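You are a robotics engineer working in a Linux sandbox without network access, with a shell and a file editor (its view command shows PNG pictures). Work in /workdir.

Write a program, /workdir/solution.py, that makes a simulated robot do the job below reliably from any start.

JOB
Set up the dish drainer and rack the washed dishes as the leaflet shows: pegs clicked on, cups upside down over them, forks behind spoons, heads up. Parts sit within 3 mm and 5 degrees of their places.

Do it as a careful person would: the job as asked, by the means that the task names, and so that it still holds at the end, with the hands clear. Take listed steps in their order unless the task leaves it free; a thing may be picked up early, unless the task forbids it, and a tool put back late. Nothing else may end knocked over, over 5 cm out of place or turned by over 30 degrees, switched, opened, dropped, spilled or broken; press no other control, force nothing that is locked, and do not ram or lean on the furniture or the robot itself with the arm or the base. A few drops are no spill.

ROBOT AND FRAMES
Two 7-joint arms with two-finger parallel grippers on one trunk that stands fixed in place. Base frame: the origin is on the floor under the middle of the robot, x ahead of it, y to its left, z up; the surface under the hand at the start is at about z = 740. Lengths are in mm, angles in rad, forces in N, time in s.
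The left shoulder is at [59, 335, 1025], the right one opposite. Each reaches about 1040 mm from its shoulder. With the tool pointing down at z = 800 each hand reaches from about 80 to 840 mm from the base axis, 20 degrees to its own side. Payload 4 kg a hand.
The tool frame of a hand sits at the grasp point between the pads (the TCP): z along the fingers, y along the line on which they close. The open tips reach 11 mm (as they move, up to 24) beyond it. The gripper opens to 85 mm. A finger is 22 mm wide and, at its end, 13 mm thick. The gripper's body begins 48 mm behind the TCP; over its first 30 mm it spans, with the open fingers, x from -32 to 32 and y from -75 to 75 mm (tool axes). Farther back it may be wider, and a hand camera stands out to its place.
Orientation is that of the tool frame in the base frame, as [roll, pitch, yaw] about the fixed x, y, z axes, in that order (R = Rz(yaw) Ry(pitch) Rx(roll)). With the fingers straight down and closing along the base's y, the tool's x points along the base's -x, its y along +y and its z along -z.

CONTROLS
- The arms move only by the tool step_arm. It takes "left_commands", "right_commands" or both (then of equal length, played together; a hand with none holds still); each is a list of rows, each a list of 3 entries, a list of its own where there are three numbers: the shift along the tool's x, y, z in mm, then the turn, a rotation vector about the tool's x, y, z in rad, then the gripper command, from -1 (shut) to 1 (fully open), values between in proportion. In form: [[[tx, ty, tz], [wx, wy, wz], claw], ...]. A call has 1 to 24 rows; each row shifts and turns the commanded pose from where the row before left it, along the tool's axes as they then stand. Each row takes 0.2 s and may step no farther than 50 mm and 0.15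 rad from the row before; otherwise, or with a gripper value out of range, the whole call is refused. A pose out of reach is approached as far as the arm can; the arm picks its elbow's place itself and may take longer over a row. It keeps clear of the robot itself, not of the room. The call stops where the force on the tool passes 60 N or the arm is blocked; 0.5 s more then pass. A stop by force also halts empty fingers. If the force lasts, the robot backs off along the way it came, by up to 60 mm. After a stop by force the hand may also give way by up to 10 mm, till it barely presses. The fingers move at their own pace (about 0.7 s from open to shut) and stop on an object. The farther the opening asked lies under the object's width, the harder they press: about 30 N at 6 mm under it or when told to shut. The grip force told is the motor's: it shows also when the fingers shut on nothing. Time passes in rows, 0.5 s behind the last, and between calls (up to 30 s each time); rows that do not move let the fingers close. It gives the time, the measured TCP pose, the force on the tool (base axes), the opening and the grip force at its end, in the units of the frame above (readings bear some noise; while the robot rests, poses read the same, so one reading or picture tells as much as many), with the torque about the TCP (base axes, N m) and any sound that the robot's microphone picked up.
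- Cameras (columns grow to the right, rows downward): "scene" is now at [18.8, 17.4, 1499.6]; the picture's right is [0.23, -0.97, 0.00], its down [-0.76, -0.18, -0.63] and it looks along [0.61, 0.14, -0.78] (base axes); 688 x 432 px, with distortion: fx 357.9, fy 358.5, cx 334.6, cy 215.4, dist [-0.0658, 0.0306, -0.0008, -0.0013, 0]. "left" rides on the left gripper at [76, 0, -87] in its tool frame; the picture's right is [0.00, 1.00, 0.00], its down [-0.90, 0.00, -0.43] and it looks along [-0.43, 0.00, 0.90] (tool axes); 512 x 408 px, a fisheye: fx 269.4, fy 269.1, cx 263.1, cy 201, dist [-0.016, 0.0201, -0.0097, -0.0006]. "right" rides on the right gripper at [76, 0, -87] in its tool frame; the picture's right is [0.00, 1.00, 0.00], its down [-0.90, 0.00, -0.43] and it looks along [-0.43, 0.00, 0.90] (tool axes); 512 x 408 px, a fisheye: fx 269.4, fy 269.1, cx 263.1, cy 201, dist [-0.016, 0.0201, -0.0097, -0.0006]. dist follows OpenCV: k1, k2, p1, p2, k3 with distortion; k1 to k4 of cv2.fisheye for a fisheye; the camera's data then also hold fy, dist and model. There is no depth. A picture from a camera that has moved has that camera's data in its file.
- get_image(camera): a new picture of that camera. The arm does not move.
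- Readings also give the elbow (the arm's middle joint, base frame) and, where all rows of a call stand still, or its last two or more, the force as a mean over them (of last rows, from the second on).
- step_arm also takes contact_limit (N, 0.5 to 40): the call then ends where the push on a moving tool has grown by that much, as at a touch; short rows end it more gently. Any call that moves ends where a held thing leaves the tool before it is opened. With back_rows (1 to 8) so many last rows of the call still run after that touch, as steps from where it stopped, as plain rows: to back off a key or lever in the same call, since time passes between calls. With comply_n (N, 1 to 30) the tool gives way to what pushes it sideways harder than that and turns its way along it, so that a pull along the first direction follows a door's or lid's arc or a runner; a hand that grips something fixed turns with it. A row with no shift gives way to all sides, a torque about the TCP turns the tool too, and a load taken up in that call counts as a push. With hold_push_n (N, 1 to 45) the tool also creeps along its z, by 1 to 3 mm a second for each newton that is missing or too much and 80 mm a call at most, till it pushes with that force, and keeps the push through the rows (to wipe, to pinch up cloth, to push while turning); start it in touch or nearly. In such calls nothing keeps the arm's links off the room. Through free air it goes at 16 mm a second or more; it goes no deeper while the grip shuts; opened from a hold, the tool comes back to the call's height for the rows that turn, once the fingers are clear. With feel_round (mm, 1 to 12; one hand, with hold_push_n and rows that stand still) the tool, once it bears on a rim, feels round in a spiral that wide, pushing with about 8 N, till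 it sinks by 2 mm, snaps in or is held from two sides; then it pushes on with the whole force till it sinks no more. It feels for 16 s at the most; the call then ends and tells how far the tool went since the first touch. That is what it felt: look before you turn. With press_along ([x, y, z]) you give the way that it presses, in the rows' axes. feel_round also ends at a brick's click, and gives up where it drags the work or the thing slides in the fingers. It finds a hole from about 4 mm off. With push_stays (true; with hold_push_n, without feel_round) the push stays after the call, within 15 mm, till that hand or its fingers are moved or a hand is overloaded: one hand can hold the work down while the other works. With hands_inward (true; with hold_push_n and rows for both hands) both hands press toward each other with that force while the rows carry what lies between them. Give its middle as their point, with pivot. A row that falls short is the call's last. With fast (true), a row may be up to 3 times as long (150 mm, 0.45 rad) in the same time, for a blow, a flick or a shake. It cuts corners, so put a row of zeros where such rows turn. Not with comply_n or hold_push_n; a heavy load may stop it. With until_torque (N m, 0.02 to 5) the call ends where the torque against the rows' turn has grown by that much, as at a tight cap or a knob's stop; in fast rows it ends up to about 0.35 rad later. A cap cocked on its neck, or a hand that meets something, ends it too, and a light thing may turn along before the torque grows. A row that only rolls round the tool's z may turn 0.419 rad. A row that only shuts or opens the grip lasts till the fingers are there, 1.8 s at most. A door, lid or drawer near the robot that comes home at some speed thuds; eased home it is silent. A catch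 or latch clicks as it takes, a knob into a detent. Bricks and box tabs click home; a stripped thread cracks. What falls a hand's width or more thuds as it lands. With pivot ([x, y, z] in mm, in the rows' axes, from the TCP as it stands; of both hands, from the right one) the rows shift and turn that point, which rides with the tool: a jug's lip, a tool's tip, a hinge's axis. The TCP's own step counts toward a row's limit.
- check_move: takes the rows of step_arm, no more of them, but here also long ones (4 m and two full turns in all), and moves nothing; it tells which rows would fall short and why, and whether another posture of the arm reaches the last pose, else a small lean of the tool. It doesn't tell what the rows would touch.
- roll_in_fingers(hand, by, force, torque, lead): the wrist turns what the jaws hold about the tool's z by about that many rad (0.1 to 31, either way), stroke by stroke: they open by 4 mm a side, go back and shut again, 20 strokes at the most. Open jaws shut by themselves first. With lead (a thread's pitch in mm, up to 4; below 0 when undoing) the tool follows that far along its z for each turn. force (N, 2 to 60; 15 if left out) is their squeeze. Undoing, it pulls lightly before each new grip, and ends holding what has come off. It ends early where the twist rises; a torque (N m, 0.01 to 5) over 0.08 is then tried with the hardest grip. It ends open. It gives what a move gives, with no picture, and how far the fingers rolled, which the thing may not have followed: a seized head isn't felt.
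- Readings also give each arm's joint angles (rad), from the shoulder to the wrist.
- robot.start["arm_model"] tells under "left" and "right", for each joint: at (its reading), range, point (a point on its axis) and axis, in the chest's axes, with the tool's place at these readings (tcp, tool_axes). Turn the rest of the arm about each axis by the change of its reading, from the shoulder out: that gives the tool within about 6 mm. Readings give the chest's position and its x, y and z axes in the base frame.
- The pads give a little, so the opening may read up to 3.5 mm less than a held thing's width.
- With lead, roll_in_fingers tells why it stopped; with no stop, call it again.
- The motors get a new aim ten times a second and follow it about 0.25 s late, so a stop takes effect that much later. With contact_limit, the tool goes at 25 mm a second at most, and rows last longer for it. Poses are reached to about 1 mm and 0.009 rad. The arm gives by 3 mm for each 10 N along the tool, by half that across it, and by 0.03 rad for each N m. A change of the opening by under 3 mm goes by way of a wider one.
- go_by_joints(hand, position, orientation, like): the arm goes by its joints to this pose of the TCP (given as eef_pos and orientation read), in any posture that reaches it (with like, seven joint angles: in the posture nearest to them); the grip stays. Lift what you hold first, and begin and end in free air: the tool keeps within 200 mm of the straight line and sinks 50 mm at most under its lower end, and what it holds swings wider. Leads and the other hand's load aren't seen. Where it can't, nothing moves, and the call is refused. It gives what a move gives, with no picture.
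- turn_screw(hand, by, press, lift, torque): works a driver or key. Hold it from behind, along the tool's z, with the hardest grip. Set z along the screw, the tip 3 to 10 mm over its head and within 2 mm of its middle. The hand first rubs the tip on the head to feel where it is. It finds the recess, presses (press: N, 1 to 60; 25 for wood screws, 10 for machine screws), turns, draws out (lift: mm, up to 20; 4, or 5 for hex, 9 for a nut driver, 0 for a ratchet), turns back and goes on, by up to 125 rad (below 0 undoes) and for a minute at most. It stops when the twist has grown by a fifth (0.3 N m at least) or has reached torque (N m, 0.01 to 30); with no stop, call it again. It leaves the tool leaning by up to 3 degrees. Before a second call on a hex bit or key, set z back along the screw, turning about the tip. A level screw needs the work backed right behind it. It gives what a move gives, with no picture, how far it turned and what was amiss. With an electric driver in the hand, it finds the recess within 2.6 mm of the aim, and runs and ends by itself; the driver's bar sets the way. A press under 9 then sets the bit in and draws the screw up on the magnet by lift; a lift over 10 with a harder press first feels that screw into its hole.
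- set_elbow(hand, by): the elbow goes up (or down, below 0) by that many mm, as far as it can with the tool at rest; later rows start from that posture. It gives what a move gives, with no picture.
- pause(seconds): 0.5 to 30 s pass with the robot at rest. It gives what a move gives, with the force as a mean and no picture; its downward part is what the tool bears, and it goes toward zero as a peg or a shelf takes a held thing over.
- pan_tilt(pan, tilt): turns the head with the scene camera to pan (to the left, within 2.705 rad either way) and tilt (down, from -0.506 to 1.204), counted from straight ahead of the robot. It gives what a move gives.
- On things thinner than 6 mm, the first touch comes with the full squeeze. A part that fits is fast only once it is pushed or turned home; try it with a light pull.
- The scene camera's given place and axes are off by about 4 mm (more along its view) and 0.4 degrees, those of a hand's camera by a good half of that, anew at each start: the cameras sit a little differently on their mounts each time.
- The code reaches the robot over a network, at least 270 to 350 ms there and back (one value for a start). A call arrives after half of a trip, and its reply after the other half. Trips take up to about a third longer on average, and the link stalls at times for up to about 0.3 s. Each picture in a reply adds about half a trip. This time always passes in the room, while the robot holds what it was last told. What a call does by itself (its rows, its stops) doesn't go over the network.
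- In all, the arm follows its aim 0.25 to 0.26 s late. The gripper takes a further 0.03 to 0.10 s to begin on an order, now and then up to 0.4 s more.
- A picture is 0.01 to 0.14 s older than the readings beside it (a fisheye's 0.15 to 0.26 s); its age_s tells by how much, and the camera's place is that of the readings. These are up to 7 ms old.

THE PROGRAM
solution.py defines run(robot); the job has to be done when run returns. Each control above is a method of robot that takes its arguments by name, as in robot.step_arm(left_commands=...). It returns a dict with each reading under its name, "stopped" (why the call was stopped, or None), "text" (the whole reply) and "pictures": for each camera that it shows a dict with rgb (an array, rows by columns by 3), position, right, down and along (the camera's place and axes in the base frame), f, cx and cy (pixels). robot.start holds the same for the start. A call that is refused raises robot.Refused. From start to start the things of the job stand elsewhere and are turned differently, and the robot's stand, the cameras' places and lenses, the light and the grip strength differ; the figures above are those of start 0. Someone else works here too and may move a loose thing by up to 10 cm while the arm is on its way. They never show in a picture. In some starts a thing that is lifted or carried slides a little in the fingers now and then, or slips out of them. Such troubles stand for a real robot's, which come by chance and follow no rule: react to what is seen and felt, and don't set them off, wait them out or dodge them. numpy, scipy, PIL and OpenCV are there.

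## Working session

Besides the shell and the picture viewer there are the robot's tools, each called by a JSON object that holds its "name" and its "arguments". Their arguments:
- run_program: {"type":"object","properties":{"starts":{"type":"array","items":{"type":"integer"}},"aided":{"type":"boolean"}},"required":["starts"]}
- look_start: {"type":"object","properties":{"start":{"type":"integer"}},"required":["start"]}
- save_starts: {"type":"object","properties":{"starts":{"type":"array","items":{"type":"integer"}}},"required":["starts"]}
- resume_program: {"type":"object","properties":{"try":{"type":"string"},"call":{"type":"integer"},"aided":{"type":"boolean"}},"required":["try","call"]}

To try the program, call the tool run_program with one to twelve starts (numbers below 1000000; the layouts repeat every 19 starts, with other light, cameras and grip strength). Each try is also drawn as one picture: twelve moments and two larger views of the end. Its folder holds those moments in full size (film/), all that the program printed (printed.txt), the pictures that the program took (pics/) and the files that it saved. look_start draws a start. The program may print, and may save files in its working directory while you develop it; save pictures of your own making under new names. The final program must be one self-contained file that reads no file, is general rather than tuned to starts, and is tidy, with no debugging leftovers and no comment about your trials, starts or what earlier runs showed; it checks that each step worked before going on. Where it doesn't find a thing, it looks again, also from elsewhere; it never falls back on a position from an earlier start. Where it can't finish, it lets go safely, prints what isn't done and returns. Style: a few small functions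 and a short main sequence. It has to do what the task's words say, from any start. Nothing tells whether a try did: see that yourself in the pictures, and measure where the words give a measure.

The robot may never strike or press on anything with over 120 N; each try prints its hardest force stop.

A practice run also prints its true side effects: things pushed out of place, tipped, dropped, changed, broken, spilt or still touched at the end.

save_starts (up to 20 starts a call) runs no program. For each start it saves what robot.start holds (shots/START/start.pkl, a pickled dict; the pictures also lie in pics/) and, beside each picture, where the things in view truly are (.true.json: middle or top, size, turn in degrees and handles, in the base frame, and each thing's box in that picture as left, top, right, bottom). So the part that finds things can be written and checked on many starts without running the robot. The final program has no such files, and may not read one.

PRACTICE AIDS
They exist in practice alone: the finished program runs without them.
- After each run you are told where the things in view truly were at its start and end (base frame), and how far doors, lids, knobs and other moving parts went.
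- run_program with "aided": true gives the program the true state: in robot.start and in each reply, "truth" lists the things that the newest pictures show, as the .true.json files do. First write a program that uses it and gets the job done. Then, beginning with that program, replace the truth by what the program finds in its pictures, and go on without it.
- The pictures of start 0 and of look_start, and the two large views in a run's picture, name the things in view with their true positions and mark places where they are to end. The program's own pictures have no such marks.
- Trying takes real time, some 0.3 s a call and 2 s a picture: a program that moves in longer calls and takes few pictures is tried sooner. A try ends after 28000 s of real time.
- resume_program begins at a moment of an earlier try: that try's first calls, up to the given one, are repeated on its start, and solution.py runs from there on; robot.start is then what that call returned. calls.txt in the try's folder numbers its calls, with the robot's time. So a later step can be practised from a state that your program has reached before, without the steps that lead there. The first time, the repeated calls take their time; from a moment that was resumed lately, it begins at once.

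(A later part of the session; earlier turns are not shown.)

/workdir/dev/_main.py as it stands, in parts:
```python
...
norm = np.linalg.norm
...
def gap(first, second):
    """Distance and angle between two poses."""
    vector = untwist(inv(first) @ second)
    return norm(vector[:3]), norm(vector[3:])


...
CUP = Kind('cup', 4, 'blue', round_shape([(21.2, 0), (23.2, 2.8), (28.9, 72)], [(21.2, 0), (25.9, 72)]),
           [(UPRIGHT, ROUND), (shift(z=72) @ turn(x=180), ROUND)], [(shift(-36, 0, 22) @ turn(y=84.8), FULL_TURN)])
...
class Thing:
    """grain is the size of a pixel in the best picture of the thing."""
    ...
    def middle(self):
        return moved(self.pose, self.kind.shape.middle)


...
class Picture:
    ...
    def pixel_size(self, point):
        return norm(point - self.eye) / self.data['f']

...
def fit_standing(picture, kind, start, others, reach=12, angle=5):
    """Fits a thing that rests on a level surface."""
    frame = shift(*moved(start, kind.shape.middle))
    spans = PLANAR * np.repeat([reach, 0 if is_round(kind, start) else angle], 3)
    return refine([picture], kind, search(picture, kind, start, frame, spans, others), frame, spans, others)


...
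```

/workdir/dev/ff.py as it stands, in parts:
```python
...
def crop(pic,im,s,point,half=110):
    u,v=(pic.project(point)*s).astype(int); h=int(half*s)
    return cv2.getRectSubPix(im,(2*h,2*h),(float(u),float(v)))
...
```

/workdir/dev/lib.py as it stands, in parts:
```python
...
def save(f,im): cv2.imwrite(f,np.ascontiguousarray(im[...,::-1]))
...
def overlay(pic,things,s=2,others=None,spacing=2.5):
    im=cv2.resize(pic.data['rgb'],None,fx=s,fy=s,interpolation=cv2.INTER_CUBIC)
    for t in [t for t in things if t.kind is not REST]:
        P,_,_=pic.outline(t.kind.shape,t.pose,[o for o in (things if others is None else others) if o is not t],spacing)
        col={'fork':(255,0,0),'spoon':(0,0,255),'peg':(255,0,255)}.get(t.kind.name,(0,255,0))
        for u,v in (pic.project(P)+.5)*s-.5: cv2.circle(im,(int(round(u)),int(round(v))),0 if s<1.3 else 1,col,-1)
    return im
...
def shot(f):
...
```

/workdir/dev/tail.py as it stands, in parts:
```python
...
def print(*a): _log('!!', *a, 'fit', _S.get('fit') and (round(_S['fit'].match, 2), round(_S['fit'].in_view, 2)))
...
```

```bash
cd /workdir && cat src/g_job.py; cat dev/tail.py; cat dev/build.py; cat /tmp/ffall.sh; cat dev/ff.py dev/lib.py dev/show.py
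```

```text
# ---------------------------------------------------------------- handling

@dataclass
class Step:
    """Things of a kind go to places on their host. way_in leads there by offsets,
    play is how far above or below its place a thing may meet its seat, sway is how it may
    shift and lean there once it is let go, and beyond the tolerance it is put in anew."""
    kind: Kind
    host: Kind
    places: list
    way_in: list
    play: float
    sway: tuple
    tolerance: float


def offset(up, left=0, back=0, roll=0, pitch=0):
    return np.array([back, left, up, roll, pitch, 0])


PAST_HEADS = [offset(105, -4, -100, 7, 25), offset(95, -4, roll=7), offset(78, -4, roll=7), offset(40, -1, roll=7), offset(18)]
STEPS = [
    Step(RACK, DRAINER, [RACK_PLACE], [offset(25), offset(8)], 2.5, (5, 5, 0, 0, 0, 3), 3),
    Step(HOLDER, DRAINER, [HOLDER_PLACE], [offset(35), offset(19)], 4, (5, 5, 0, 0, 0, 3), 3),
    Step(PEG, DRAINER, [shift(x, y, FLOOR) for x, y in STUDS], [offset(30), offset(13)], 3, (2, 2, 0, 5, 5, 0), 8),
    Step(PLATE, RACK, [shift(0, y + 12, 72) @ turn(x=90) for y in (48, 16, -16, -48)],
         [offset(110, 4), offset(72, 4), offset(46, 4), offset(34)], 14, (3, 5, 0, 6, 0, 0), 12),
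    Step(FORK, HOLDER, [shift(x, y, 3) for x, y in CELLS[:3]], PAST_HEADS, 10, (0, 0, 0, 10, 9, 0), 12),
    Step(SPOON, HOLDER, [shift(x, y, 3) for x, y in CELLS[3:]], PAST_HEADS, 10, (0, 0, 0, 10, 9, 0), 12),
    Step(CUP, DRAINER, [shift(x, y, FLOOR + 72) @ turn(x=180) for x, y in STUDS[::-1]], [offset(75), offset(8)],
         6, (12, 12, 0, 0, 0, 0), 2.5),
]
ROUND_ABOUT = sorted(itertools.product((0, -1.7, 1.7), repeat=2), key=norm)


def nearest_like(kind, pose, goal):
    """Of the poses in which the thing looks the same, the one nearest to the goal."""
    if kind in TURNED:
        return pose @ turn(z=heading(inv(pose) @ goal))
    return min((pose @ symmetry for symmetry in symmetries(kind)), key=lambda option: gap(option, goal)[1])


def hold_for(scene, arm, thing, pose, grip, opening, extra=(), lift=70.0):
    hold = best_hold(arm, thing.kind, pose, grip, opening, scene.others(thing) + list(extra), lift)
    if hold.cost == np.inf:
        raise Trouble(f'no room for the {arm.side} hand at the {thing.kind.name}')
    return hold


def inspect(scene, arm, thing):
    """Looks at the thing and its neighbours; they must still be there, and be what they seemed."""
    kind, count, picture = thing.kind, len(scene.things), arm.look()
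    near = [other for other in scene.loose() if norm(other.middle - thing.middle) < 170]
    review(scene, picture, sorted(near, key=lambda other: norm(other.middle - thing.middle)))
    if len(scene.things) < count:
        find_things(picture, GROUPS, scene.things)
    if len(scene.things) < count or thing not in scene.things or thing.kind is not kind:
        raise Trouble(f'things have changed round the {kind.name}')


def close_on(arm, thing, grasp, target):
    """Goes gently to the target and shuts the fingers, which bring the thing to their middle and square to themselves."""
    if not arm.glide(target, touch=6):
        arm.go(target, within=1, touch=6)
    elif gap(arm.pose, target)[0] < 4:
        arm.glide(shift(z=1.5) @ arm.pose)
    else:
        raise Trouble(f'the fingers met something on their way to the {thing.kind.name}')
    slide = untwist(inv(arm.pose) @ nearest_like(thing.kind, thing.pose, arm.pose @ inv(grasp.pose)) @ grasp.pose)
    arm.jaws(0)
    if not max(grasp.width - 5, 1) < arm.opening < grasp.width + 4:
        raise Trouble(f'the fingers missed the {thing.kind.name}')
    arm.load, arm.held = thing, twist(slide * (1, 0, 1, 0, 1, 0)) @ inv(grasp.pose)


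def take(scene, arm, thing, grasp):
    hold = hold_for(scene, arm, thing, thing.pose, grasp.pose, grasp.opening)
    arm.open_for(grasp)
    ready = hold.pose @ shift(z=-BACK_OFF)
    travel(arm, raised(arm, ready, max(OVERHEAD - height_of([(arm.shape, ready)]), 0)), scene.things, hold.joints)
    inspect(scene, arm, thing)
    hold = hold_for(scene, arm, thing, thing.pose, grasp.pose, grasp.opening)
    travel(arm, hold.pose @ shift(z=-BACK_OFF), scene.things, hold.joints)
    inspect(scene, arm, thing)
    target = nearest_like(thing.kind, thing.pose, hold.pose @ inv(grasp.pose)) @ grasp.pose
    arm.go(target @ shift(z=-25), within=1)
    close_on(arm, thing, grasp, target)
    arm.go(shift(z=40) @ arm.pose)
    check_load(scene, arm, arm.look())


def check_load(scene, arm, picture):
    """Finds how the thing sits in the fingers now."""
    thing = arm.load
    spans = np.array([9, 1, 9, 18, 0, 0] if thing.kind is PLATE else [9, 0.5, 9, 0.5, 12, 0.5])
    fit = track(picture, thing.kind, thing.pose, arm.pose, spans, scene.others(thing))
    if arm.opening < 1 or fit.match < 0.3:
        raise Trouble(f'the {thing.kind.name} does not sit in the fingers as it should')
    thing.pose, arm.held = fit.pose, inv(arm.pose) @ fit.pose


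def seat(arm, above, target, step):
    """Lowers the thing till it stands, and tells whether it is home. On the rim of a frame it tries
    round about; a peg is pressed till it clicks."""
    for x, y in ROUND_ABOUT if step.kind in (RACK, HOLDER) else ROUND_ABOUT[:1]:
        arm.go(shift(x, y) @ above, within=0.6)
        arm.clicked = False
        if not arm.glide(shift(x, y, -step.play - 3) @ target, touch=4):
            break
        if step.kind is PEG and arm.pose[2, 3] < target[2, 3] + 12:
            arm.wait(3, hold_push_n=20, feel_round=4, press_along=(-arm.pose[2, :3]).tolist())
        if arm.pose[2, 3] < target[2, 3] + step.play:
            return arm.clicked or step.kind is not PEG
    return False


def let_go(arm):
    arm.load = None
    arm.jaws(arm.grasp.release)
    arm.go(arm.pose @ shift(z=-BACK_OFF), stride=15)


def put(scene, arm, step, place):
    """Brings what the arm holds to the place on the step's host and lets it go."""
    thing, host = arm.load, scene.the(step.host)

    def way_in():
        hold = hold_for(scene, arm, thing, host.pose @ place, inv(arm.held), arm.grasp.release)
        frame = host.pose @ shift(*place[:3, 3])
        return [nudged(hold.pose, frame, vector) for vector in step.way_in + [offset(0)]], hold

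    for _ in range(6):
        path, hold = way_in()
        travel(arm, path[0], scene.things, hold.joints)
        picture, before = arm.look(), thing.pose
        check_load(scene, arm, picture)
        if not follow_drainer(scene, picture) and drainer_has_moved(scene, scene.head_picture(arm=arm)):
            continue
        if gap(before, thing.pose)[0] > 8 or gap(before, thing.pose)[1] > 4:
            continue
        path, hold = way_in()
        travel(arm, path[0], scene.things, hold.joints)
        seated = not any(arm.glide(pose, touch=6) for pose in path[1:-1]) and seat(arm, *path[-2:], step)
        if arm.opening < 1:
            raise Trouble(f'the {thing.kind.name} has left the fingers')
        if (not drainer_has_moved(scene, scene.head_picture(arm=arm)) or step.kind is PEG) and seated:
            return let_go(arm)
        arm.go(shift(z=path[0][2, 3] - arm.pose[2, 3]) @ arm.pose, stride=15)
    raise Trouble(f'the {thing.kind.name} does not go into its place')


def set_down(scene, arm, stop):
    """Stands what the arm holds on the table."""
    thing = arm.load
    for height in (60, 25):
        hold = hold_for(scene, arm, thing, stop, inv(arm.held), arm.grasp.release)
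        travel(arm, shift(z=height) @ hold.pose, scene.things, hold.joints)
        with contextlib.suppress(Trouble):
            check_load(scene, arm, arm.look())
    arm.glide(shift(z=-20) @ hold.pose, touch=4)
    let_go(arm)


def hand_over(scene, giver, taker, grasp, stop):
    thing = giver.load
    give = hold_for(scene, giver, thing, stop, inv(giver.held), giver.grasp.release, lift=0)
    travel(giver, give.pose, scene.things, give.joints)
    check_load(scene, giver, giver.look())
    hand = hand_as_thing(giver.grasp.release, giver.pose)
    hold = hold_for(scene, taker, thing, thing.pose, grasp.pose, grasp.opening, [hand], lift=0)
    taker.open_for(grasp)
    travel(taker, hold.pose @ shift(z=-90), scene.things + [hand], hold.joints)
    taker.go(hold.pose @ shift(z=-35), within=1)
    close_on(taker, thing, grasp, hold.pose)
    let_go(giver)
    giver.go(giver.pose @ shift(z=-50))
    park(scene, giver)


def check_place(scene, arm, thing, step, place):
    """Finds how the thing that was let go stands at its place, if need be from elsewhere."""
    host = scene.the(step.host)
    for azimuth in (None, 0, 50, -50):
        with contextlib.suppress(Trouble):
            if azimuth is not None:
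                travel(arm, view_of(arm, thing.middle, azimuth, 40, 270), scene.things)
            picture = arm.look()
            follow_drainer(scene, picture)
            frame = host.pose @ shift(*place[:3, 3])
            fit = track(picture, thing.kind, host.pose @ place, frame, np.array(step.sway), scene.others(thing))
            if fit.match > 0.5 and fit.in_view > 0.2:
                thing.pose = fit.pose
                return
    raise Trouble(f'the {thing.kind.name} is not in its place')


def deliver(scene, step, place):
    """Moves a thing of the step's kind to the place, or to a stop on its way there. What lies in the way goes first."""
    goal = scene.the(step.host).pose @ place
    if not any(thing.kind is step.kind for thing in scene.loose()):
        sweep(scene, step.kind)
    candidates = [thing for thing in scene.loose() if thing.kind is step.kind]
    choices = ([thing for thing in candidates if overlap(thing, Thing(step.kind, goal))],
               [thing for thing in candidates if thing.fallen], candidates)
    plan = next(filter(None, (plan_for(scene, choice, goal) for choice in choices if choice)), None)
    if not plan:
        raise Trouble(f'there is no {step.kind.name} that can be brought to its place')
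    thing, arm = plan.thing, plan.arm
    scene.handled = thing
    park(scene, *[other for other in scene.arms if other is not arm])
    take(scene, arm, thing, plan.grasp)
    if plan.taker:
        hand_over(scene, arm, *plan.taker, plan.stop)
        arm = plan.taker[0]
    elif plan.stop is not None:
        set_down(scene, arm, plan.stop)
        return recover(scene)
    put(scene, arm, step, place)
    check_place(scene, arm, thing, step, place)


def is_filled(scene, step, place, leeway):
    """Whether a thing stands in the place; that thing then counts as placed."""
    goal = scene.the(step.host).pose @ place
    for thing in scene.loose():
        distance, angle = gap(nearest_like(thing.kind, thing.pose, goal), goal)
        if thing.kind is step.kind and distance < step.tolerance + leeway and angle < 15:
            thing.placed = True
            return True
    return False


def resting_place(scene, arm):
    thing, others = arm.load, scene.others(arm.load)
    for height in (0, 10, 25):
        for stops in itertools.islice(free_stands(thing.kind, others, scene.spots, thing.middle), 25):
            for stop in shift(z=height) @ np.array(stops):
                if best_hold(arm, thing.kind, stop, inv(arm.held), arm.grasp.release, others).cost < 10:
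                    return stop
    raise Trouble(f'there is no room to set the {thing.kind.name} down')


def clear_hands(scene):
    """Sets down what the hands still hold and takes them out of the way."""
    for arm in sorted(scene.arms, key=lambda arm: arm.load is not None):
        arm.wait(3)
        if arm.load and arm.opening < 1.5:
            scene.lose(arm.load)
            arm.load = None
        if arm.load:
            set_down(scene, arm, resting_place(scene, arm))
        elif arm.grasp and clearance(bodies_at(arm, arm.pose), scene.things) < 25:
            arm.jaws(arm.grasp.opening)
            arm.glide(arm.pose @ shift(z=-BACK_OFF), touch=10)
        park(scene, arm)
        arm.jaws(85)


def recover(scene):
    """Clears the hands and finds all things anew, above all the one that was handled last."""
    clear_hands(scene)
    if scene.handled in scene.loose():
        scene.lose(scene.handled)
    survey(scene)


def fill(scene, step, place):
    """Gets a thing to the place, beginning anew after trouble."""
    troubled = False
    for attempt in range(10):
        try:
            if troubled:
                recover(scene)
            else:
                deliver(scene, step, place)
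            troubled = False
            if is_filled(scene, step, place, attempt / 3):
                return
        except Trouble as trouble:
            print(f'Trying again: {trouble}.')
            troubled = True
    raise Trouble(f'a {step.kind.name} could not be put in its place')


def prepare(scene):
    park(scene, *scene.arms)
    for attempts_left in (2, 1, 0):
        try:
            scene.things.clear()
            calibrate(scene, find_drainer(scene))
            break
        except Trouble:
            if not attempts_left:
                raise
    survey(scene)
    scene.things.append(cutlery_rest(scene.things))
    scene.spots = table_spots(scene.things)


def run(robot):
    scene = Scene(robot)
    to_do = [(step, place) for step in STEPS for place in step.places]
    try:
        prepare(scene)
        while to_do:
            fill(scene, *to_do[0])
            del to_do[0]
        print('The drainer is set up and the dishes are racked.')
    except Trouble as trouble:
        print(f'Stopped: {trouble}. Not in place: {", ".join(step.kind.name for step, _ in to_do)}.')
    with contextlib.suppress(Trouble):
        clear_hands(scene)


# ================= development tail
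import pickle as _pk, time as _time, base64 as _b64, traceback as _tb
np.set_printoptions(suppress=True, precision=1, linewidth=200)
_KINDS = {k.name: k for k in (DRAINER, LEAFLET, REST, PLATE, CUP, HOLDER, FORK, SPOON, PEG, RACK)}
_S = {'calls': 0, 'time': 0.0, 'scene': None, 'pic': 0}
_LOG = []
def _log(*a): _LOG.append(' '.join(map(str, [f"[{_S['calls']} {_S['time']:.0f}s]", *a])).replace('np.float64', '').replace('array', '') + '\n')
class _Proxy:
    def __init__(s, r): s.r = r; s.start = r.start; s.Refused = r.Refused
    def __getattr__(s, name):
        def call(**k):
            rep = getattr(s.r, name)(**k); _S['calls'] += 1; _S['time'] = rep.get('time_s', _S['time'])
            extra = {a: (np.round(b, 2) if a == 'press_along' else b) for a, b in k.items() if 'commands' not in a} if name == 'step_arm' else {}
            extra_text = [l for l in rep['text'].split('\n') if any(w in l.lower() for w in ('sound', 'click', 'thud', 'felt', 'feel', 'sank', 'slid', 'heard'))]
            if (rep.get('stopped') and 'as much as was asked' not in rep['stopped']) or [l for l in extra_text if 'stopped' not in l] or 'hold_push_n' in extra: _log('   ~', name, extra, (rep.get('stopped') or '').split(';')[0][-60:], [l for l in extra_text if 'stopped' not in l], *[(np.array(rep[a.side + '_eef_pos']) - _S['tg'], np.array(rep[a.side + '_wrist_force'])) for a in _S['scene'].arms if a.side + '_commands' in k and 'tg' in _S])
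            if 'hold_push_n' in extra and _VERBOSE: print(rep['text'])
            return rep
        return call
def _state(sc):
    return dict(things=[(t.kind.name, t.pose, t.placed, t.grain, t.fallen) for t in sc.things], spots=sc.spots, head=sc.head_error,
                arms=[(a.camera, a.bias, a.claw, sc.things.index(a.load) if a.load in sc.things else None, a.held) for a in sc.arms], grasps=[a.grasp and (a.grasp.pose, a.grasp.width, a.grasp.opening, a.grasp.release) for a in sc.arms], calls=_S['calls'])
def _restore(sc, st):
    sc.things = [Thing(_KINDS[n], *r) for n, *r in st['things']]; sc.spots = st['spots']; sc.head_error = st['head']; _S['calls'] = st['calls'] + 1
    for a, (a.camera, a.bias, a.claw, i, a.held) in zip(sc.arms, st['arms']):
        a.load = None if i is None else sc.things[i]; a.read(sc.robot.start)
    for a, g in zip(sc.arms, st.get('grasps', ())): a.grasp = g and Grasp(*g)
def _keep(pic, side, arm=None):
    _S['pic'] += 1; pic.calls = _S['calls']
    import sys
    d = dict(pic.data); d['rgb'] = cv2.imencode('.png', d['rgb'])[1]
    _pk.dump(dict(data=d, pose=pic.pose, side=side, tool=arm and arm.pose, opening=arm and arm.opening, state=_state(_S['scene']),
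                  where=[sys._getframe(i).f_code.co_name for i in (2, 3, 4)]), open(f"p{_S['calls']:04d}.pkl", 'wb'))
    return pic
_glide = Arm.glide
def _glide2(s, target, stride=30.0, touch=None):
    r = _glide(s, target, stride, touch)
    if r and touch != 4: _log('   STOP', s.side, 'at', s.pose[:3, 3], 'rel', untwist(inv(target) @ s.pose), 'F', s.force, 'open', round(s.opening, 1))
    return r
Arm.glide = _glide2
_look = Arm.look
Arm.look = lambda s: _keep(_look(s), s.side, s)
_head = Scene.head_picture
Scene.head_picture = lambda s, view=HEAD_VIEWS[0], arm=None: _keep(_head(s, view, arm), 'scene', arm)
def _wrap(name, before=None, after=None):
    f = globals()[name]
    def g(*a, **k):
        b = before and before(*a, **k); t = _time.time()
        r = f(*a, **k)
        after and after(r, b, _time.time() - t, *a, **k)
        return r
    globals()[name] = g
def _desc(t): return f"{t.kind.name}@{t.middle.round()}"
_ls = least_squares
def least_squares(*a, **k):
    r = _S['ls'] = _ls(*a, **k); return r
_wrap('calibrate', None, lambda r, b, t, sc, p: _log('calib', len(_S['ls'].fun), round(np.sqrt(np.mean(_S['ls'].fun[:-18] ** 2)), 2), _S['ls'].x[:3], [round(norm(a.bias), 1) for a in sc.arms], untwist(sc.head_error), 'tray', sc.things[0].pose[:2, 3], round(heading(sc.things[0].pose), 2)))
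_wrap('survey', None, lambda r, b, t, sc: _log('survey', len(sc.things), f'{t:.0f}s'))
def _gi(k, g): return next(i for i, h in enumerate(grasps_of(k, True)) if np.allclose(h.pose, g.pose))
_wrap('plan_for', None, lambda r, b, t, *a: _log('PLAN', *((_desc(r.thing), r.arm.side, 'grasp', _gi(r.thing.kind, r.grasp), f'cost {r.cost:.1f}', 'stop' * (r.stop is not None), r.taker and _gi(r.thing.kind, r.taker[1])) if r else ['none']), f'{t:.0f}s'))
_wrap('find_fallen', lambda pics, *a: _pk.dump(dict(calls=[p.calls for p in pics], kind=a[0][0].name, point=a[1], state=_state(_S['scene'])), open(f"ff{_S['calls']:04d}_{len(a[2])}.pkl", 'wb')), lambda r, b, t, pics, k, pt, th: _log('FALLEN', k[0].name, 'near', pt.round(), '->', r and (_desc(r), 'up', r.pose[2, :3].round(2).tolist()), f'{t:.0f}s'))
_wrap('review', lambda sc, p, th: [(t, t.kind, t.pose) for t in th], lambda r, b, t, sc, p, th: _log('  review', *[f"{k.name[:5]}:" + ('GONE' if x not in sc.things else '-' if x.pose is q else f'{gap(q, x.pose)[0]:.1f}' + '!' * (x.kind is not k)) for x, k, q in b]))
_wrap('close_on', None, lambda r, b, t, arm, th, g, tg: _log('  closed', round(arm.opening, 1), 'of', g.width, 'slide', untwist(arm.held @ g.pose), 'F', arm.force))
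def _fit(r, b, f): return f'{untwist(inv(f) @ r.pose @ inv(b) @ f)} match {r.match:.2f} view {r.in_view:.2f}'
_wrap('check_load', lambda sc, arm, p: arm.load.pose, lambda r, b, t, sc, arm, p: _log('  load', _fit(_S['fit'], b, arm.pose), f'open {arm.opening:.1f}'))
_wrap('follow_drainer', lambda sc, *a: sc.things[0].pose, lambda r, b, t, sc, *a: _log('  head' if len(a) > 1 else '  host', _fit(_S['fit'], b, b), 'now', sc.things[0].pose[:2, 3], round(heading(sc.things[0].pose), 2), f'{t:.0f}s'))
_wrap('track', None, lambda r, b, t, *a: _S.update(fit=r))
_wrap('check_place', lambda sc, a, th, st, pl: th.pose, lambda r, b, t, sc, a, th, st, pl: _log('  place', _fit(_S['fit'], sc.the(st.host).pose @ pl, sc.the(st.host).pose @ shift(*pl[:3, 3])), 'dr', moved(b, th.kind.shape.middle) - th.middle))
_wrap('seat', lambda arm, ab, tg, k: (_S.update(tg=tg[:3, 3]), _S['calls'])[1], lambda r, b, t, arm, ab, tg, k: _log('  seat', r, 'calls', _S['calls'] - b, 'to', arm.pose[:3, 3] - tg[:3, 3], f'{gap(arm.pose, tg)[1]:.1f}deg F', arm.force))
def _checkpoint(sc): _pk.dump(_state(sc), open(f"ck{_S['calls']:04d}.pkl", 'wb')); _log('checkpoint', f"real {_time.time() - _T0:.0f}s")
_wrap('fill', lambda sc, *a: _checkpoint(sc))
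_wrap('clear_hands', lambda sc: _log('CLEAR', [(a.load and a.load.kind.name, round(a.opening, 1), a.pose[:3, 3]) for a in sc.arms]))
_take = take
_RNG = np.random.default_rng(int(_time.time()))
def take(sc, arm, thing, grasp):
    _take(sc, arm, thing, grasp)
    if thing.kind.name.split()[-1] in _DROP and not thing.fallen:
        _DROP.remove(thing.kind.name.split()[-1])
        to = (sc.things[0].middle - thing.middle)[:2]; to = to / norm(to) * _RNG.uniform(0, 70)
        up = shift(*to, max(100 - height_of(bodies_at(arm, arm.pose)), 0)) @ arm.pose
        arm.glide(shift(z=up[2, 3] - arm.pose[2, 3]) @ arm.pose)
        a, tilt = _RNG.uniform(0, 6.3), _RNG.uniform(0, 1) * {CUP: 60, HOLDER: 45}.get(thing.kind, 25)
        arm.glide(nudged(up, shift(*up[:3, 3]), [0, 0, 0, tilt * np.cos(a), tilt * np.sin(a), 0]))
        _log('DROP', _desc(thing), f'tilt {tilt:.0f}')
        arm.jaws(85); arm.wait(3)
        if thing.kind is PLATE: arm.glide(arm.pose @ shift(z=-40))
        arm.jaws(0); raise Trouble('dropped on purpose')
_T0 = _time.time()
_print = print
def print(*a): _log('!!', *a, 'fit', _S.get('fit') and (round(_S['fit'].match, 2), round(_S['fit'].in_view, 2)))
def run(robot):
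    proxy = _Proxy(robot)
    if _RESUME:
        proxy.start = dict(robot.pause(seconds=0.5))
        dummy = dict(position=np.array([0, 0, 1500.]), right=[0, -1, 0], down=[-1, 0, 0], along=[0, 0, -1], rgb=np.zeros((50, 50, 3), np.uint8), f=100, fy=100, cx=25, cy=25, dist=[0] * 5, model='p')
        proxy.start['pictures'] = dict(left=dummy, right=dummy)
    sc = _S['scene'] = Scene(proxy)
    try:
        if _RESUME: _restore(sc, _pk.loads(_b64.b64decode(_RESUME)))
        else: prepare(sc)
        if not sc.the(REST): sc.things.append(cutlery_rest(sc.things))
        n = 0
        while _ONLY and _DROP:
            kind = next(k for k in _KINDS.values() if k.name.endswith(_DROP[0])); left = len(_DROP)
            try:
                thing = _RNG.choice([t for t in sc.loose() if t.kind is kind and not t.fallen]); sc.handled = thing
                arm, grasp = next(iter(costs_at(itertools.product(sc.arms, grasps_of(kind, False)), kind, thing.pose, sc.others(thing), True)))
                take(sc, arm, thing, grasp)
            except (Trouble, StopIteration, ValueError) as e:
                print(e); _DROP[:] = _DROP[len(_DROP) == left:]
                with contextlib.suppress(Trouble):
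                    clear_hands(sc); look_for_lost(sc)
        for step in STEPS:
            for place in step.places:
                if any(t.placed and t.kind is step.kind and norm(t.pose[:3, 3] - (sc.the(step.host).pose @ place)[:3, 3]) < 10 for t in sc.things): continue
                if n < _COUNT and step.kind.name not in _SKIP and not _ONLY: fill(sc, step, place); n += 1
        _checkpoint(sc)
        clear_hands(sc)
        _log('FINISHED')
    except Exception:
        _log(_tb.format_exc()[-700:])
    open('log.txt', 'w').write(''.join(_LOG)); _print(''.join(l for l in _LOG if any(w in l for w in ('!!', 'STOP', 'FINI', 'Trace', 'thud', 'FALLEN')))[-900:])
import sys,glob,base64,argparse
a=argparse.ArgumentParser(); a.add_argument('--final',action='store_true'); a.add_argument('--ck'); a.add_argument('--n',type=int,default=99); a.add_argument('--skip',default=''); a.add_argument('-v',action='store_true'); a.add_argument('--tail',default='dev/tail.py')
a.add_argument('--drop',default=''); a.add_argument('--only',action='store_true')
a=a.parse_args()
s=''.join(open(f).read() for f in sorted(glob.glob('/workdir/src/[a-y]_*.py')))
if not a.final:
    s+=open(a.tail).read()+f"\n_RESUME={base64.b64encode(open(a.ck,'rb').read()) if a.ck else None!r}\n_COUNT={a.n}\n_SKIP={a.skip.split(',')!r}\n_VERBOSE={a.v}\n_DROP={a.drop.split()!r}\n_ONLY={a.only}\n"
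open('/workdir/solution.py','w').write(s); compile(s,'solution.py','exec')
cd /workdir; python -c "import sys; sys.path.insert(0,'dev'); import lib"; (python dev/ff.py 'runs/023_start4/ff*' a $@ > /tmp/d1.txt 2>&1 & sleep 2; python dev/ff.py 'runs/023_start9/ff*' b $@ > /tmp/d2.txt 2>&1; wait); cat /tmp/d1.txt /tmp/d2.txt | cut -c5-
from lib import *
import _main as M, os
def case(f):
    d=load(f); run=os.path.dirname(f); pics=[shot(f'{run}/p{c:04d}.pkl') for c in d['calls']]
    kind=KINDS[d['kind']]; return pics,group_of(kind),d['point'],things_of(d['state'])
def crop(pic,im,s,point,half=110):
    u,v=(pic.project(point)*s).astype(int); h=int(half*s)
    return cv2.getRectSubPix(im,(2*h,2*h),(float(u),float(v)))
def run_case(f,show=True):
    pics,group,pt,things=case(f); t0=time.time(); fits=[]
    rf=M.refine
    def rec(*a):
        r=rf(*a); fits.append((r,a[1])); return r
    M.refine=rec; th=M.find_fallen(pics,group,pt,things); M.refine=rf
    order=sorted(range(len(fits)),key=lambda i:-fits[i][0].match)[:3]
    print(f[5:],group[0].name,'->',th and (th.kind.name,th.middle.round().tolist(),th.pose[2,:3].round(2).tolist()),' '.join(f'#{i}:{fits[i][0].match:.2f}/{fits[i][0].in_view:.2f}' for i in order),f'{time.time()-t0:.0f}s',flush=True)
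    best=th or Thing(fits[order[0]][1],fits[order[0]][0].pose)
    c=best.middle if th else np.r_[pt[:2],TABLE+20]
    ims=[cv2.resize(crop(p,overlay(p,[best],1.5,things,3),1.5,c,70 if th else 150),(200,200),interpolation=cv2.INTER_AREA) for p in pics]
    im=np.hstack(ims); cv2.putText(im,f[9:]+' '+('ok' if th else 'NONE'),(3,12),0,.45,(255,255,0)); return im
if __name__=='__main__':
    fs=sorted(glob.glob(sys.argv[1])); 
    if len(sys.argv)>3: fs=[f for f in fs if any(a in f for a in sys.argv[3:])]
    save(f'out/{sys.argv[2]}.png',grid([run_case(f) for f in fs],3 if len(fs)>4 else 1))
import glob,pickle,json,time,sys
_src=''.join(open(f).read() for f in sorted(glob.glob('/workdir/src/[a-y]_*.py')))
open('/workdir/dev/_main.py','w').write(_src)
from _main import *
np.set_printoptions(suppress=True,linewidth=170,precision=2)
def load(f): return pickle.load(open(f,'rb'))
def save(f,im): cv2.imwrite(f,np.ascontiguousarray(im[...,::-1]))
def grid(ims,n):
    ims=list(ims)
    while len(ims)%n: ims.append(ims[0]*0)
    return np.vstack([np.hstack(ims[i:i+n]) for i in range(0,len(ims),n)])
def overlay(pic,things,s=2,others=None,spacing=2.5):
    im=cv2.resize(pic.data['rgb'],None,fx=s,fy=s,interpolation=cv2.INTER_CUBIC)
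    for t in [t for t in things if t.kind is not REST]:
        P,_,_=pic.outline(t.kind.shape,t.pose,[o for o in (things if others is None else others) if o is not t],spacing)
        col={'fork':(255,0,0),'spoon':(0,0,255),'peg':(255,0,255)}.get(t.kind.name,(0,255,0))
        for u,v in (pic.project(P)+.5)*s-.5: cv2.circle(im,(int(round(u)),int(round(v))),0 if s<1.3 else 1,col,-1)
    return im
def truth(i):
    seen={}
    for c in ('scene','left','right'):
        for t in json.load(open(f'/workdir/shots/{i}/pics/000_{c}.true.json'))['things']: seen[(t['name'],tuple(t['centre']))]=t
    return list(seen.values())
KINDS={k.name:k for k in (DRAINER,LEAFLET,REST,PLATE,CUP,HOLDER,FORK,SPOON,PEG,RACK)}
class Fake:
    Refused=KeyError
    def __init__(s,i=0): s.start=load(f'/workdir/shots/{i}/start.pkl')
def things_of(st): return [Thing(KINDS[n],*r) for n,*r in st['things']]
def shot(f):
    d=load(f); d['data']['rgb']=cv2.imdecode(d['data']['rgb'],1)
    p=Picture(d['data'],d['pose'],d['tool'] is not None and (hand_shape(int(np.clip(round(d['opening']),0,85))),d['tool']) or None)
    p.rec=d; p.things=things_of(d['state']); p.load=p.held=None
    if d['side']!='scene':
        a=d['state']['arms'][d['side']=='right']
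        if a[3] is not None: p.load=p.things[a[3]]; p.held=a[4]; p.load.pose=d['tool']@a[4]
    return p
from lib import *
run=glob.glob(f'runs/{int(sys.argv[1]):03d}_*')
run=[r for r in run if len(run)==1 or r.endswith('start'+sys.argv[2])][0]
args=sys.argv[2+(len(glob.glob(run[:8]+'*'))>1):]
files=sorted(glob.glob(run+'/p0*.pkl')+glob.glob(run+'/p1*.pkl'))
if len(args)==1 and '-' in args[0]:
    lo,hi=map(int,args[0].split('-')); files=[f for f in files if lo<=int(f[-8:-4])<=hi]
else: files=[f for f in files if str(int(f[-8:-4])) in args]
ims=[]; s=2 if len(files)<=1 else 1.4 if len(files)<=4 else 1
for f in files:
    p=shot(f); im=overlay(p,[t for t in p.things if t.kind not in (LEAFLET,REST)],s,spacing=4)
    im=cv2.resize(im,(int(512*s),int(408*s)))
    cv2.putText(im,f[-8:-4]+' '+p.rec['side']+' '+' '.join(w for w in p.rec['where'] if w!='g'),(5,18),0,.55,(255,255,0),2); ims.append(im)
save('out/a.png',grid(ims,min(len(ims),2 if len(ims)<=4 else 3 if len(ims)<=9 else 4)))
```

```bash
cd /workdir && python dev/build.py && head -40 runs/023_start4/log.txt | cut -c1-220; echo; head -40 runs/023_start9/log.txt | cut -c1-220
```

```text
[27 98s] calib 96 0.22 [ 6.1 -7.7  0.2] [(0.2), (0.4)] [10.  -3.3  5.7 -0.  -0.1 -0.1] tray [594.2 136.2] -3.85
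[28 98s]   head [-0. -0.  0.  0.  0.  0.] match 0.89 view 1.00 now [594.2 136.2] -3.85 1s
[28 98s]   review
[30 120s]   review plate:3.4 plate:3.9 plate:4.8 plate:5.5 plate:-
[32 127s]   review plate:1.6 plate:1.0 plate:- cup:- cutle:- fork:3.5! spoon:3.6 peg:1.8 peg:1.3 peg:2.2 peg:2.4 plate:0.2 cup:7.0
[35 139s]   review cup:GONE cup:1.7 cup:- cutle:6.7 fork:- spoon:- fork:- spoon:- fork:- spoon:- peg:- peg:- peg:- peg:- plate:- cup:1.0
[37 144s]   review cup:- cup:7.6 cutle:- fork:3.4 spoon:1.4! fork:2.9! spoon:2.4 fork:3.2 spoon:1.1 peg:2.2 peg:1.3 peg:2.4 peg:2.9 plate:- cup:0.5
[39 152s]   review cup:0.3 cup:1.1 cutle:0.2 fork:- fork:1.3 spoon:1.5 spoon:0.8 fork:- spoon:0.9 peg:1.1 cup:0.2
[41 162s]   review cup:0.4 cup:1.1 cutle:0.6 fork:1.5 fork:0.5 spoon:2.1 spoon:1.6 fork:0.8 spoon:- peg:1.6 cup:1.8
[43 169s]   review cup:0.2 cup:0.5 cutle:0.3 fork:0.9 fork:1.4 spoon:0.6! spoon:0.9 fork:1.1 spoon:1.0 peg:- cup:1.5
[43 169s] FALLEN cup near [ 578. -214.  776.] -> None 10s
[46 189s]   head [ 0.5 -0.2  0.   0.   0.   0. ] match 0.92 view 1.00 now [594.2 136.2] -3.85 2s
[46 189s]   review plate:- plate:- plate:- plate:- cup:- cup:- cutle:- fork:- fork:- fork:- spoon:- fork:- spoon:- peg:- peg:- peg:- peg:- plate:- cup:-
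[48 199s]   review cup:0.2 cup:0.2 cutle:0.2 fork:1.1 fork:1.7 fork:- spoon:1.1 fork:3.1 spoon:0.8 peg:- peg:0.6 peg:- peg:- cup:0.2 cup:4.0
[48 199s] survey 22 133s
[51 211s]   review peg:2.1 fork:1.7 peg:1.4 cup:1.3 spoon:1.9 spoon:- cup:0.5
[53 216s]   review peg:1.3 fork:- peg:1.2 cup:1.2 spoon:- spoon:- cup:1.2
[57 224s]   closed 14.6 of 14.5 slide [-0.2  0.  -0.4  0.   0.   0. ] F [ 0.  -0.3 -0.2]
[59 225s]   load [ 0.1  0.   0.1 -0.   0.  -0. ] match 0.93 view 0.29 open 14.6
[61 229s] DROP peg@[484. -59. 870.] tilt 21
[64 234s] !! dropped on purpose fit ((0.93), (0.29))
[64 234s] CLEAR [(None, 85.0, ([ 199.9,  560.2, 1080. ])), ('peg', 0.2, ([480.5, -64.4, 885.9]))]
[71 254s]   review fork:- spoon:- peg:0.9 peg:- peg:- cup:-
[73 264s]   review fork:- spoon:1.9 peg:0.6 peg:0.6 peg:- cup:-
[75 270s]   review fork:- spoon:1.1 peg:1.4 peg:0.9 peg:- cup:-
[75 270s] FALLEN peg near [484. -59. 870.] -> None 9s
[78 284s]   review fork:0.7 fork:3.1 spoon:0.6 fork:1.5! spoon:1.1 fork:1.7 cup:- cup:-
[80 289s]   review fork:1.2 spoon:- fork:- spoon:1.2 spoon:0.5 fork:1.3 cup:- cup:-
[84 300s]   closed 12.1 of 11.4 slide [ 0.2  0.  -0.2 -0.  -0.1  0. ] F [-0.4  0.   0.8]
[86 301s]   load [ 0. -0.  0.  0.  0.  0.] match 0.71 view 0.67 open 12.1
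[88 305s] DROP fork@[ 463. -254.  842.] tilt 13
[91 310s] !! dropped on purpose fit ((0.71), (0.67))
[91 310s] CLEAR [(None, 85.0, ([ 200.1,  560.2, 1080. ])), ('fork', 0.0, ([ 477.5, -251.1,  866.9]))]
[98 329s]   review cup:- fork:1.9 spoon:- spoon:- fork:- spoon:- cup:0.5
[100 338s]   review cup:0.4 fork:2.0 spoon:- spoon:6.4! fork:1.3 spoon:- cup:0.9
[102 343s]   review cup:0.6 fork:1.8 spoon:- fork:1.9! fork:0.6 spoon:- cup:1.1
[102 343s] FALLEN fork near [ 463. -254.  842.] -> None 12s
[106 365s]   review cup:GONE cup:- cup:0.2 cutle:- cup:0.8 spoon:- spoon:- fork:-
[106 365s] !! things have changed round the cup fit ((0.71), (0.67))
[106 365s] CLEAR [(None, 85.0, ([ 200.1,  560.2, 1080. ])), (None, 74.6, ([ 572.8, -224.4,  846.8]))]

[26 97s] calib 98 0.2 [ 6.3 -1.8 -0.1] [(0.3), (0.3)] [ 1.8 -4.1  5.2  0.   0.1  0. ] tray [629.7  51.7] -1.74
[27 97s]   head [ 0.1 -0.   0.   0.   0.   0. ] match 0.90 view 1.00 now [629.7  51.7] -1.74 1s
[27 97s]   review
[29 122s]   review plate:1.7 plate:2.4 plate:- plate:-
[31 126s]   review plate:0.4 plate:- plate:0.9 plate:0.9 plate:-
[33 130s]   review plate:1.0 plate:- plate:1.2 cup:- fork:1.9 spoon:- peg:0.8 peg:1.3 peg:1.3 peg:1.4 plate:1.1
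[36 146s]   review cup:2.1 cup:- cup:- cup:- cutle:3.0 fork:- fork:- spoon:- spoon:- peg:- peg:-
[38 151s]   review cup:0.2 cup:- cup:GONE cup:3.4 cutle:0.3 fork:- fork:- fork:- spoon:- spoon:- spoon:2.6 peg:- peg:2.9 peg:- peg:- plate:-
[40 156s]   review cup:- cup:2.9 cup:0.3 cutle:- fork:1.1 fork:2.3 fork:0.8! spoon:3.6 spoon:0.8! spoon:3.2 peg:1.2 peg:2.1 peg:1.0 peg:1.2 plate:-
[42 163s]   review cup:0.7 cup:1.7 cup:0.0 fork:- fork:1.1 spoon:1.0 fork:- spoon:1.4
[44 172s]   review cup:0.8 cup:1.5 cup:0.7 fork:0.8 fork:3.4! spoon:- fork:0.7 spoon:-
[46 179s]   review cup:0.1 cup:0.8 cup:0.7 fork:0.6 spoon:3.2! spoon:0.8 fork:0.7 spoon:0.7
[46 179s] FALLEN cup near [ 593. -273.  776.] -> None 10s
[49 198s]   head [ 0.9  0.6  0.   0.  -0.   0. ] match 0.93 view 1.00 now [629.7  51.7] -1.74 2s
[49 198s]   review plate:- plate:- plate:- plate:- cup:- cup:- cup:- cutle:- fork:- fork:3.4 spoon:- spoon:- fork:- spoon:1.4 peg:2.0 peg:- peg:2.0 peg:2.5 plate:-
[51 208s]   review plate:1.8 plate:- cup:- cup:- cutle:- fork:1.7 fork:3.2 spoon:1.2 fork:10.6! spoon:0.7 peg:1.9 peg:1.5 peg:1.7 peg:2.5 plate:0.5 cup:-
[54 221s]   review cup:0.0 cup:0.5 cup:0.4 cutle:- fork:1.5 fork:2.0 spoon:1.5 spoon:0.9 spoon:12.2! spoon:1.2 peg:- peg:- peg:1.5 peg:- cup:GONE
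[56 226s]   review cup:0.1 cup:0.6 cup:0.1 fork:- fork:1.2 spoon:1.0 fork:- spoon:0.8
[58 236s]   review cup:0.7 cup:1.4 cup:0.9 fork:1.0 fork:0.8 spoon:- fork:3.7 spoon:-
[60 242s]   review cup:0.7 cup:1.2 cup:1.1 fork:1.1 fork:0.7 spoon:1.2 fork:1.0 spoon:0.4
[60 242s] FALLEN cup near [ 593. -272.  776.] -> None 9s
[63 260s]   head [-0.6 -0.5  0.   0.  -0.  -0. ] match 0.92 view 1.00 now [629.7  51.7] -1.74 2s
[63 260s]   review plate:- plate:- plate:- plate:- cup:- cup:- cup:- cutle:- fork:0.6! fork:1.6 spoon:- spoon:1.2 fork:- spoon:2.6 peg:1.4 peg:- peg:2.9 peg:- plate:-
[65 271s]   review plate:1.0 plate:- cup:- cup:- cutle:- spoon:2.3! fork:2.2 spoon:2.5! fork:10.9 spoon:3.3 peg:1.9 peg:0.5 peg:2.3 peg:0.8 plate:0.6 cup:-
[68 284s]   review cup:0.2 cup:0.8 cup:0.5 cutle:- fork:2.5 fork:2.0 spoon:- fork:0.7! fork:10.8 spoon:1.0 peg:- peg:- peg:0.9 peg:- cup:0.7
[68 284s] survey 22 240s
[71 291s]   review peg:0.2 fork:1.3 spoon:- peg:0.4 spoon:- peg:0.7
[73 294s]   review peg:0.1 fork:0.4 spoon:- peg:0.1 spoon:- peg:0.2
[77 301s]   closed 15.0 of 14.5 slide [-0.6  0.   0.   0.   0.   0. ] F [-0.6 -0.6  1. ]
[79 302s]   load [ 0. -0. -0. -0.  0. -0.] match 0.85 view 0.30 open 15.0
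[81 307s] DROP peg@[ 421. -116.  871.] tilt 21
[84 312s] !! dropped on purpose fit ((0.85), (0.3))
[84 312s] CLEAR [(None, 85.3, ([ 199.8,  560.2, 1079.7])), ('peg', 0.0, ([ 420.6, -109.6,  887.1]))]
[91 331s]   review fork:- spoon:0.7 spoon:7.2 peg:- peg:-
[93 340s]   review fork:- spoon:0.3 spoon:0.1 peg:- peg:-
[95 346s]   review fork:- spoon:0.4 spoon:0.0 peg:- peg:-
[95 346s] FALLEN peg near [ 421. -116.  871.] -> None 8s
[98 359s]   review fork:2.0 fork:1.6 spoon:0.1 spoon:1.3 spoon:0.8 fork:3.1 cup:-
[100 364s]   review fork:0.9 spoon:- fork:- spoon:0.8 spoon:0.6 fork:1.1 cup:-
[104 374s]   closed 12.2 of 11.4 slide [ 0.3  0.  -0.2 -0.   0.2  0. ] F [ 0.5  1.  -0.1]
```

```bash
cd /workdir && cat > /tmp/cupl.py <<'E'
import sys; sys.path.insert(0,'dev')
from lib import *
from ff import crop
ims=[]
for f,near in (('023_start4/p0035',(578,-214)),('023_start4/p0106',(578,-214)),('023_start9/p0038',(593,-273)),('023_start9/p0054',(593,-273))):
    p=shot(f'runs/{f}.pkl'); t=min([t for t in p.things if t.kind is CUP],key=lambda t:norm(t.middle[:2]-near))
    others=[o for o in p.things if o is not t]
    fit=fit_standing(p,CUP,t.pose,others,14,8)
    print(f,t.middle,t.pose[2,2],t.grain,fit.match,fit.in_view,gap(fit.pose,t.pose),p.pixel_size(t.middle))
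    ims.append(np.vstack([cv2.resize(crop(p,im,3,t.middle,55),(330,330)) for im in (overlay(p,[],3),overlay(p,[t],3,p.things,3),overlay(p,[Thing(CUP,fit.pose)],3,others,3))]))
save('out/a.png',np.hstack(ims))
E
python /tmp/cupl.py
```

```text
023_start4/p0035 [ 578.04 -213.95  776.  ] 1.0 inf 0.4461486994119536 0.9865771812080537 (np.float64(11.548602266938126), np.float64(2.2396041945086008e-10)) 1.2759861022734862
023_start4/p0106 [ 582.71 -214.61  776.  ] -1.0 1.1238374578889851 0.04107084281692586 0.9282868525896414 (np.float64(8.569985938639475), np.float64(6.400922013922141e-11)) 0.6815008799534493
023_start9/p0038 [ 592.57 -272.76  776.  ] 1.0 inf 0.4061582966927159 0.8490566037735849 (np.float64(10.503416098073089), np.float64(5.302413650731633e-10)) 1.1902089241870655
023_start9/p0054 [ 593.23 -272.06  776.  ] 1.0 inf 0.19592016889855332 1.0 (np.float64(4.6014887457958285), np.float64(9.414772670715487e-11)) 1.1142298957062649
```

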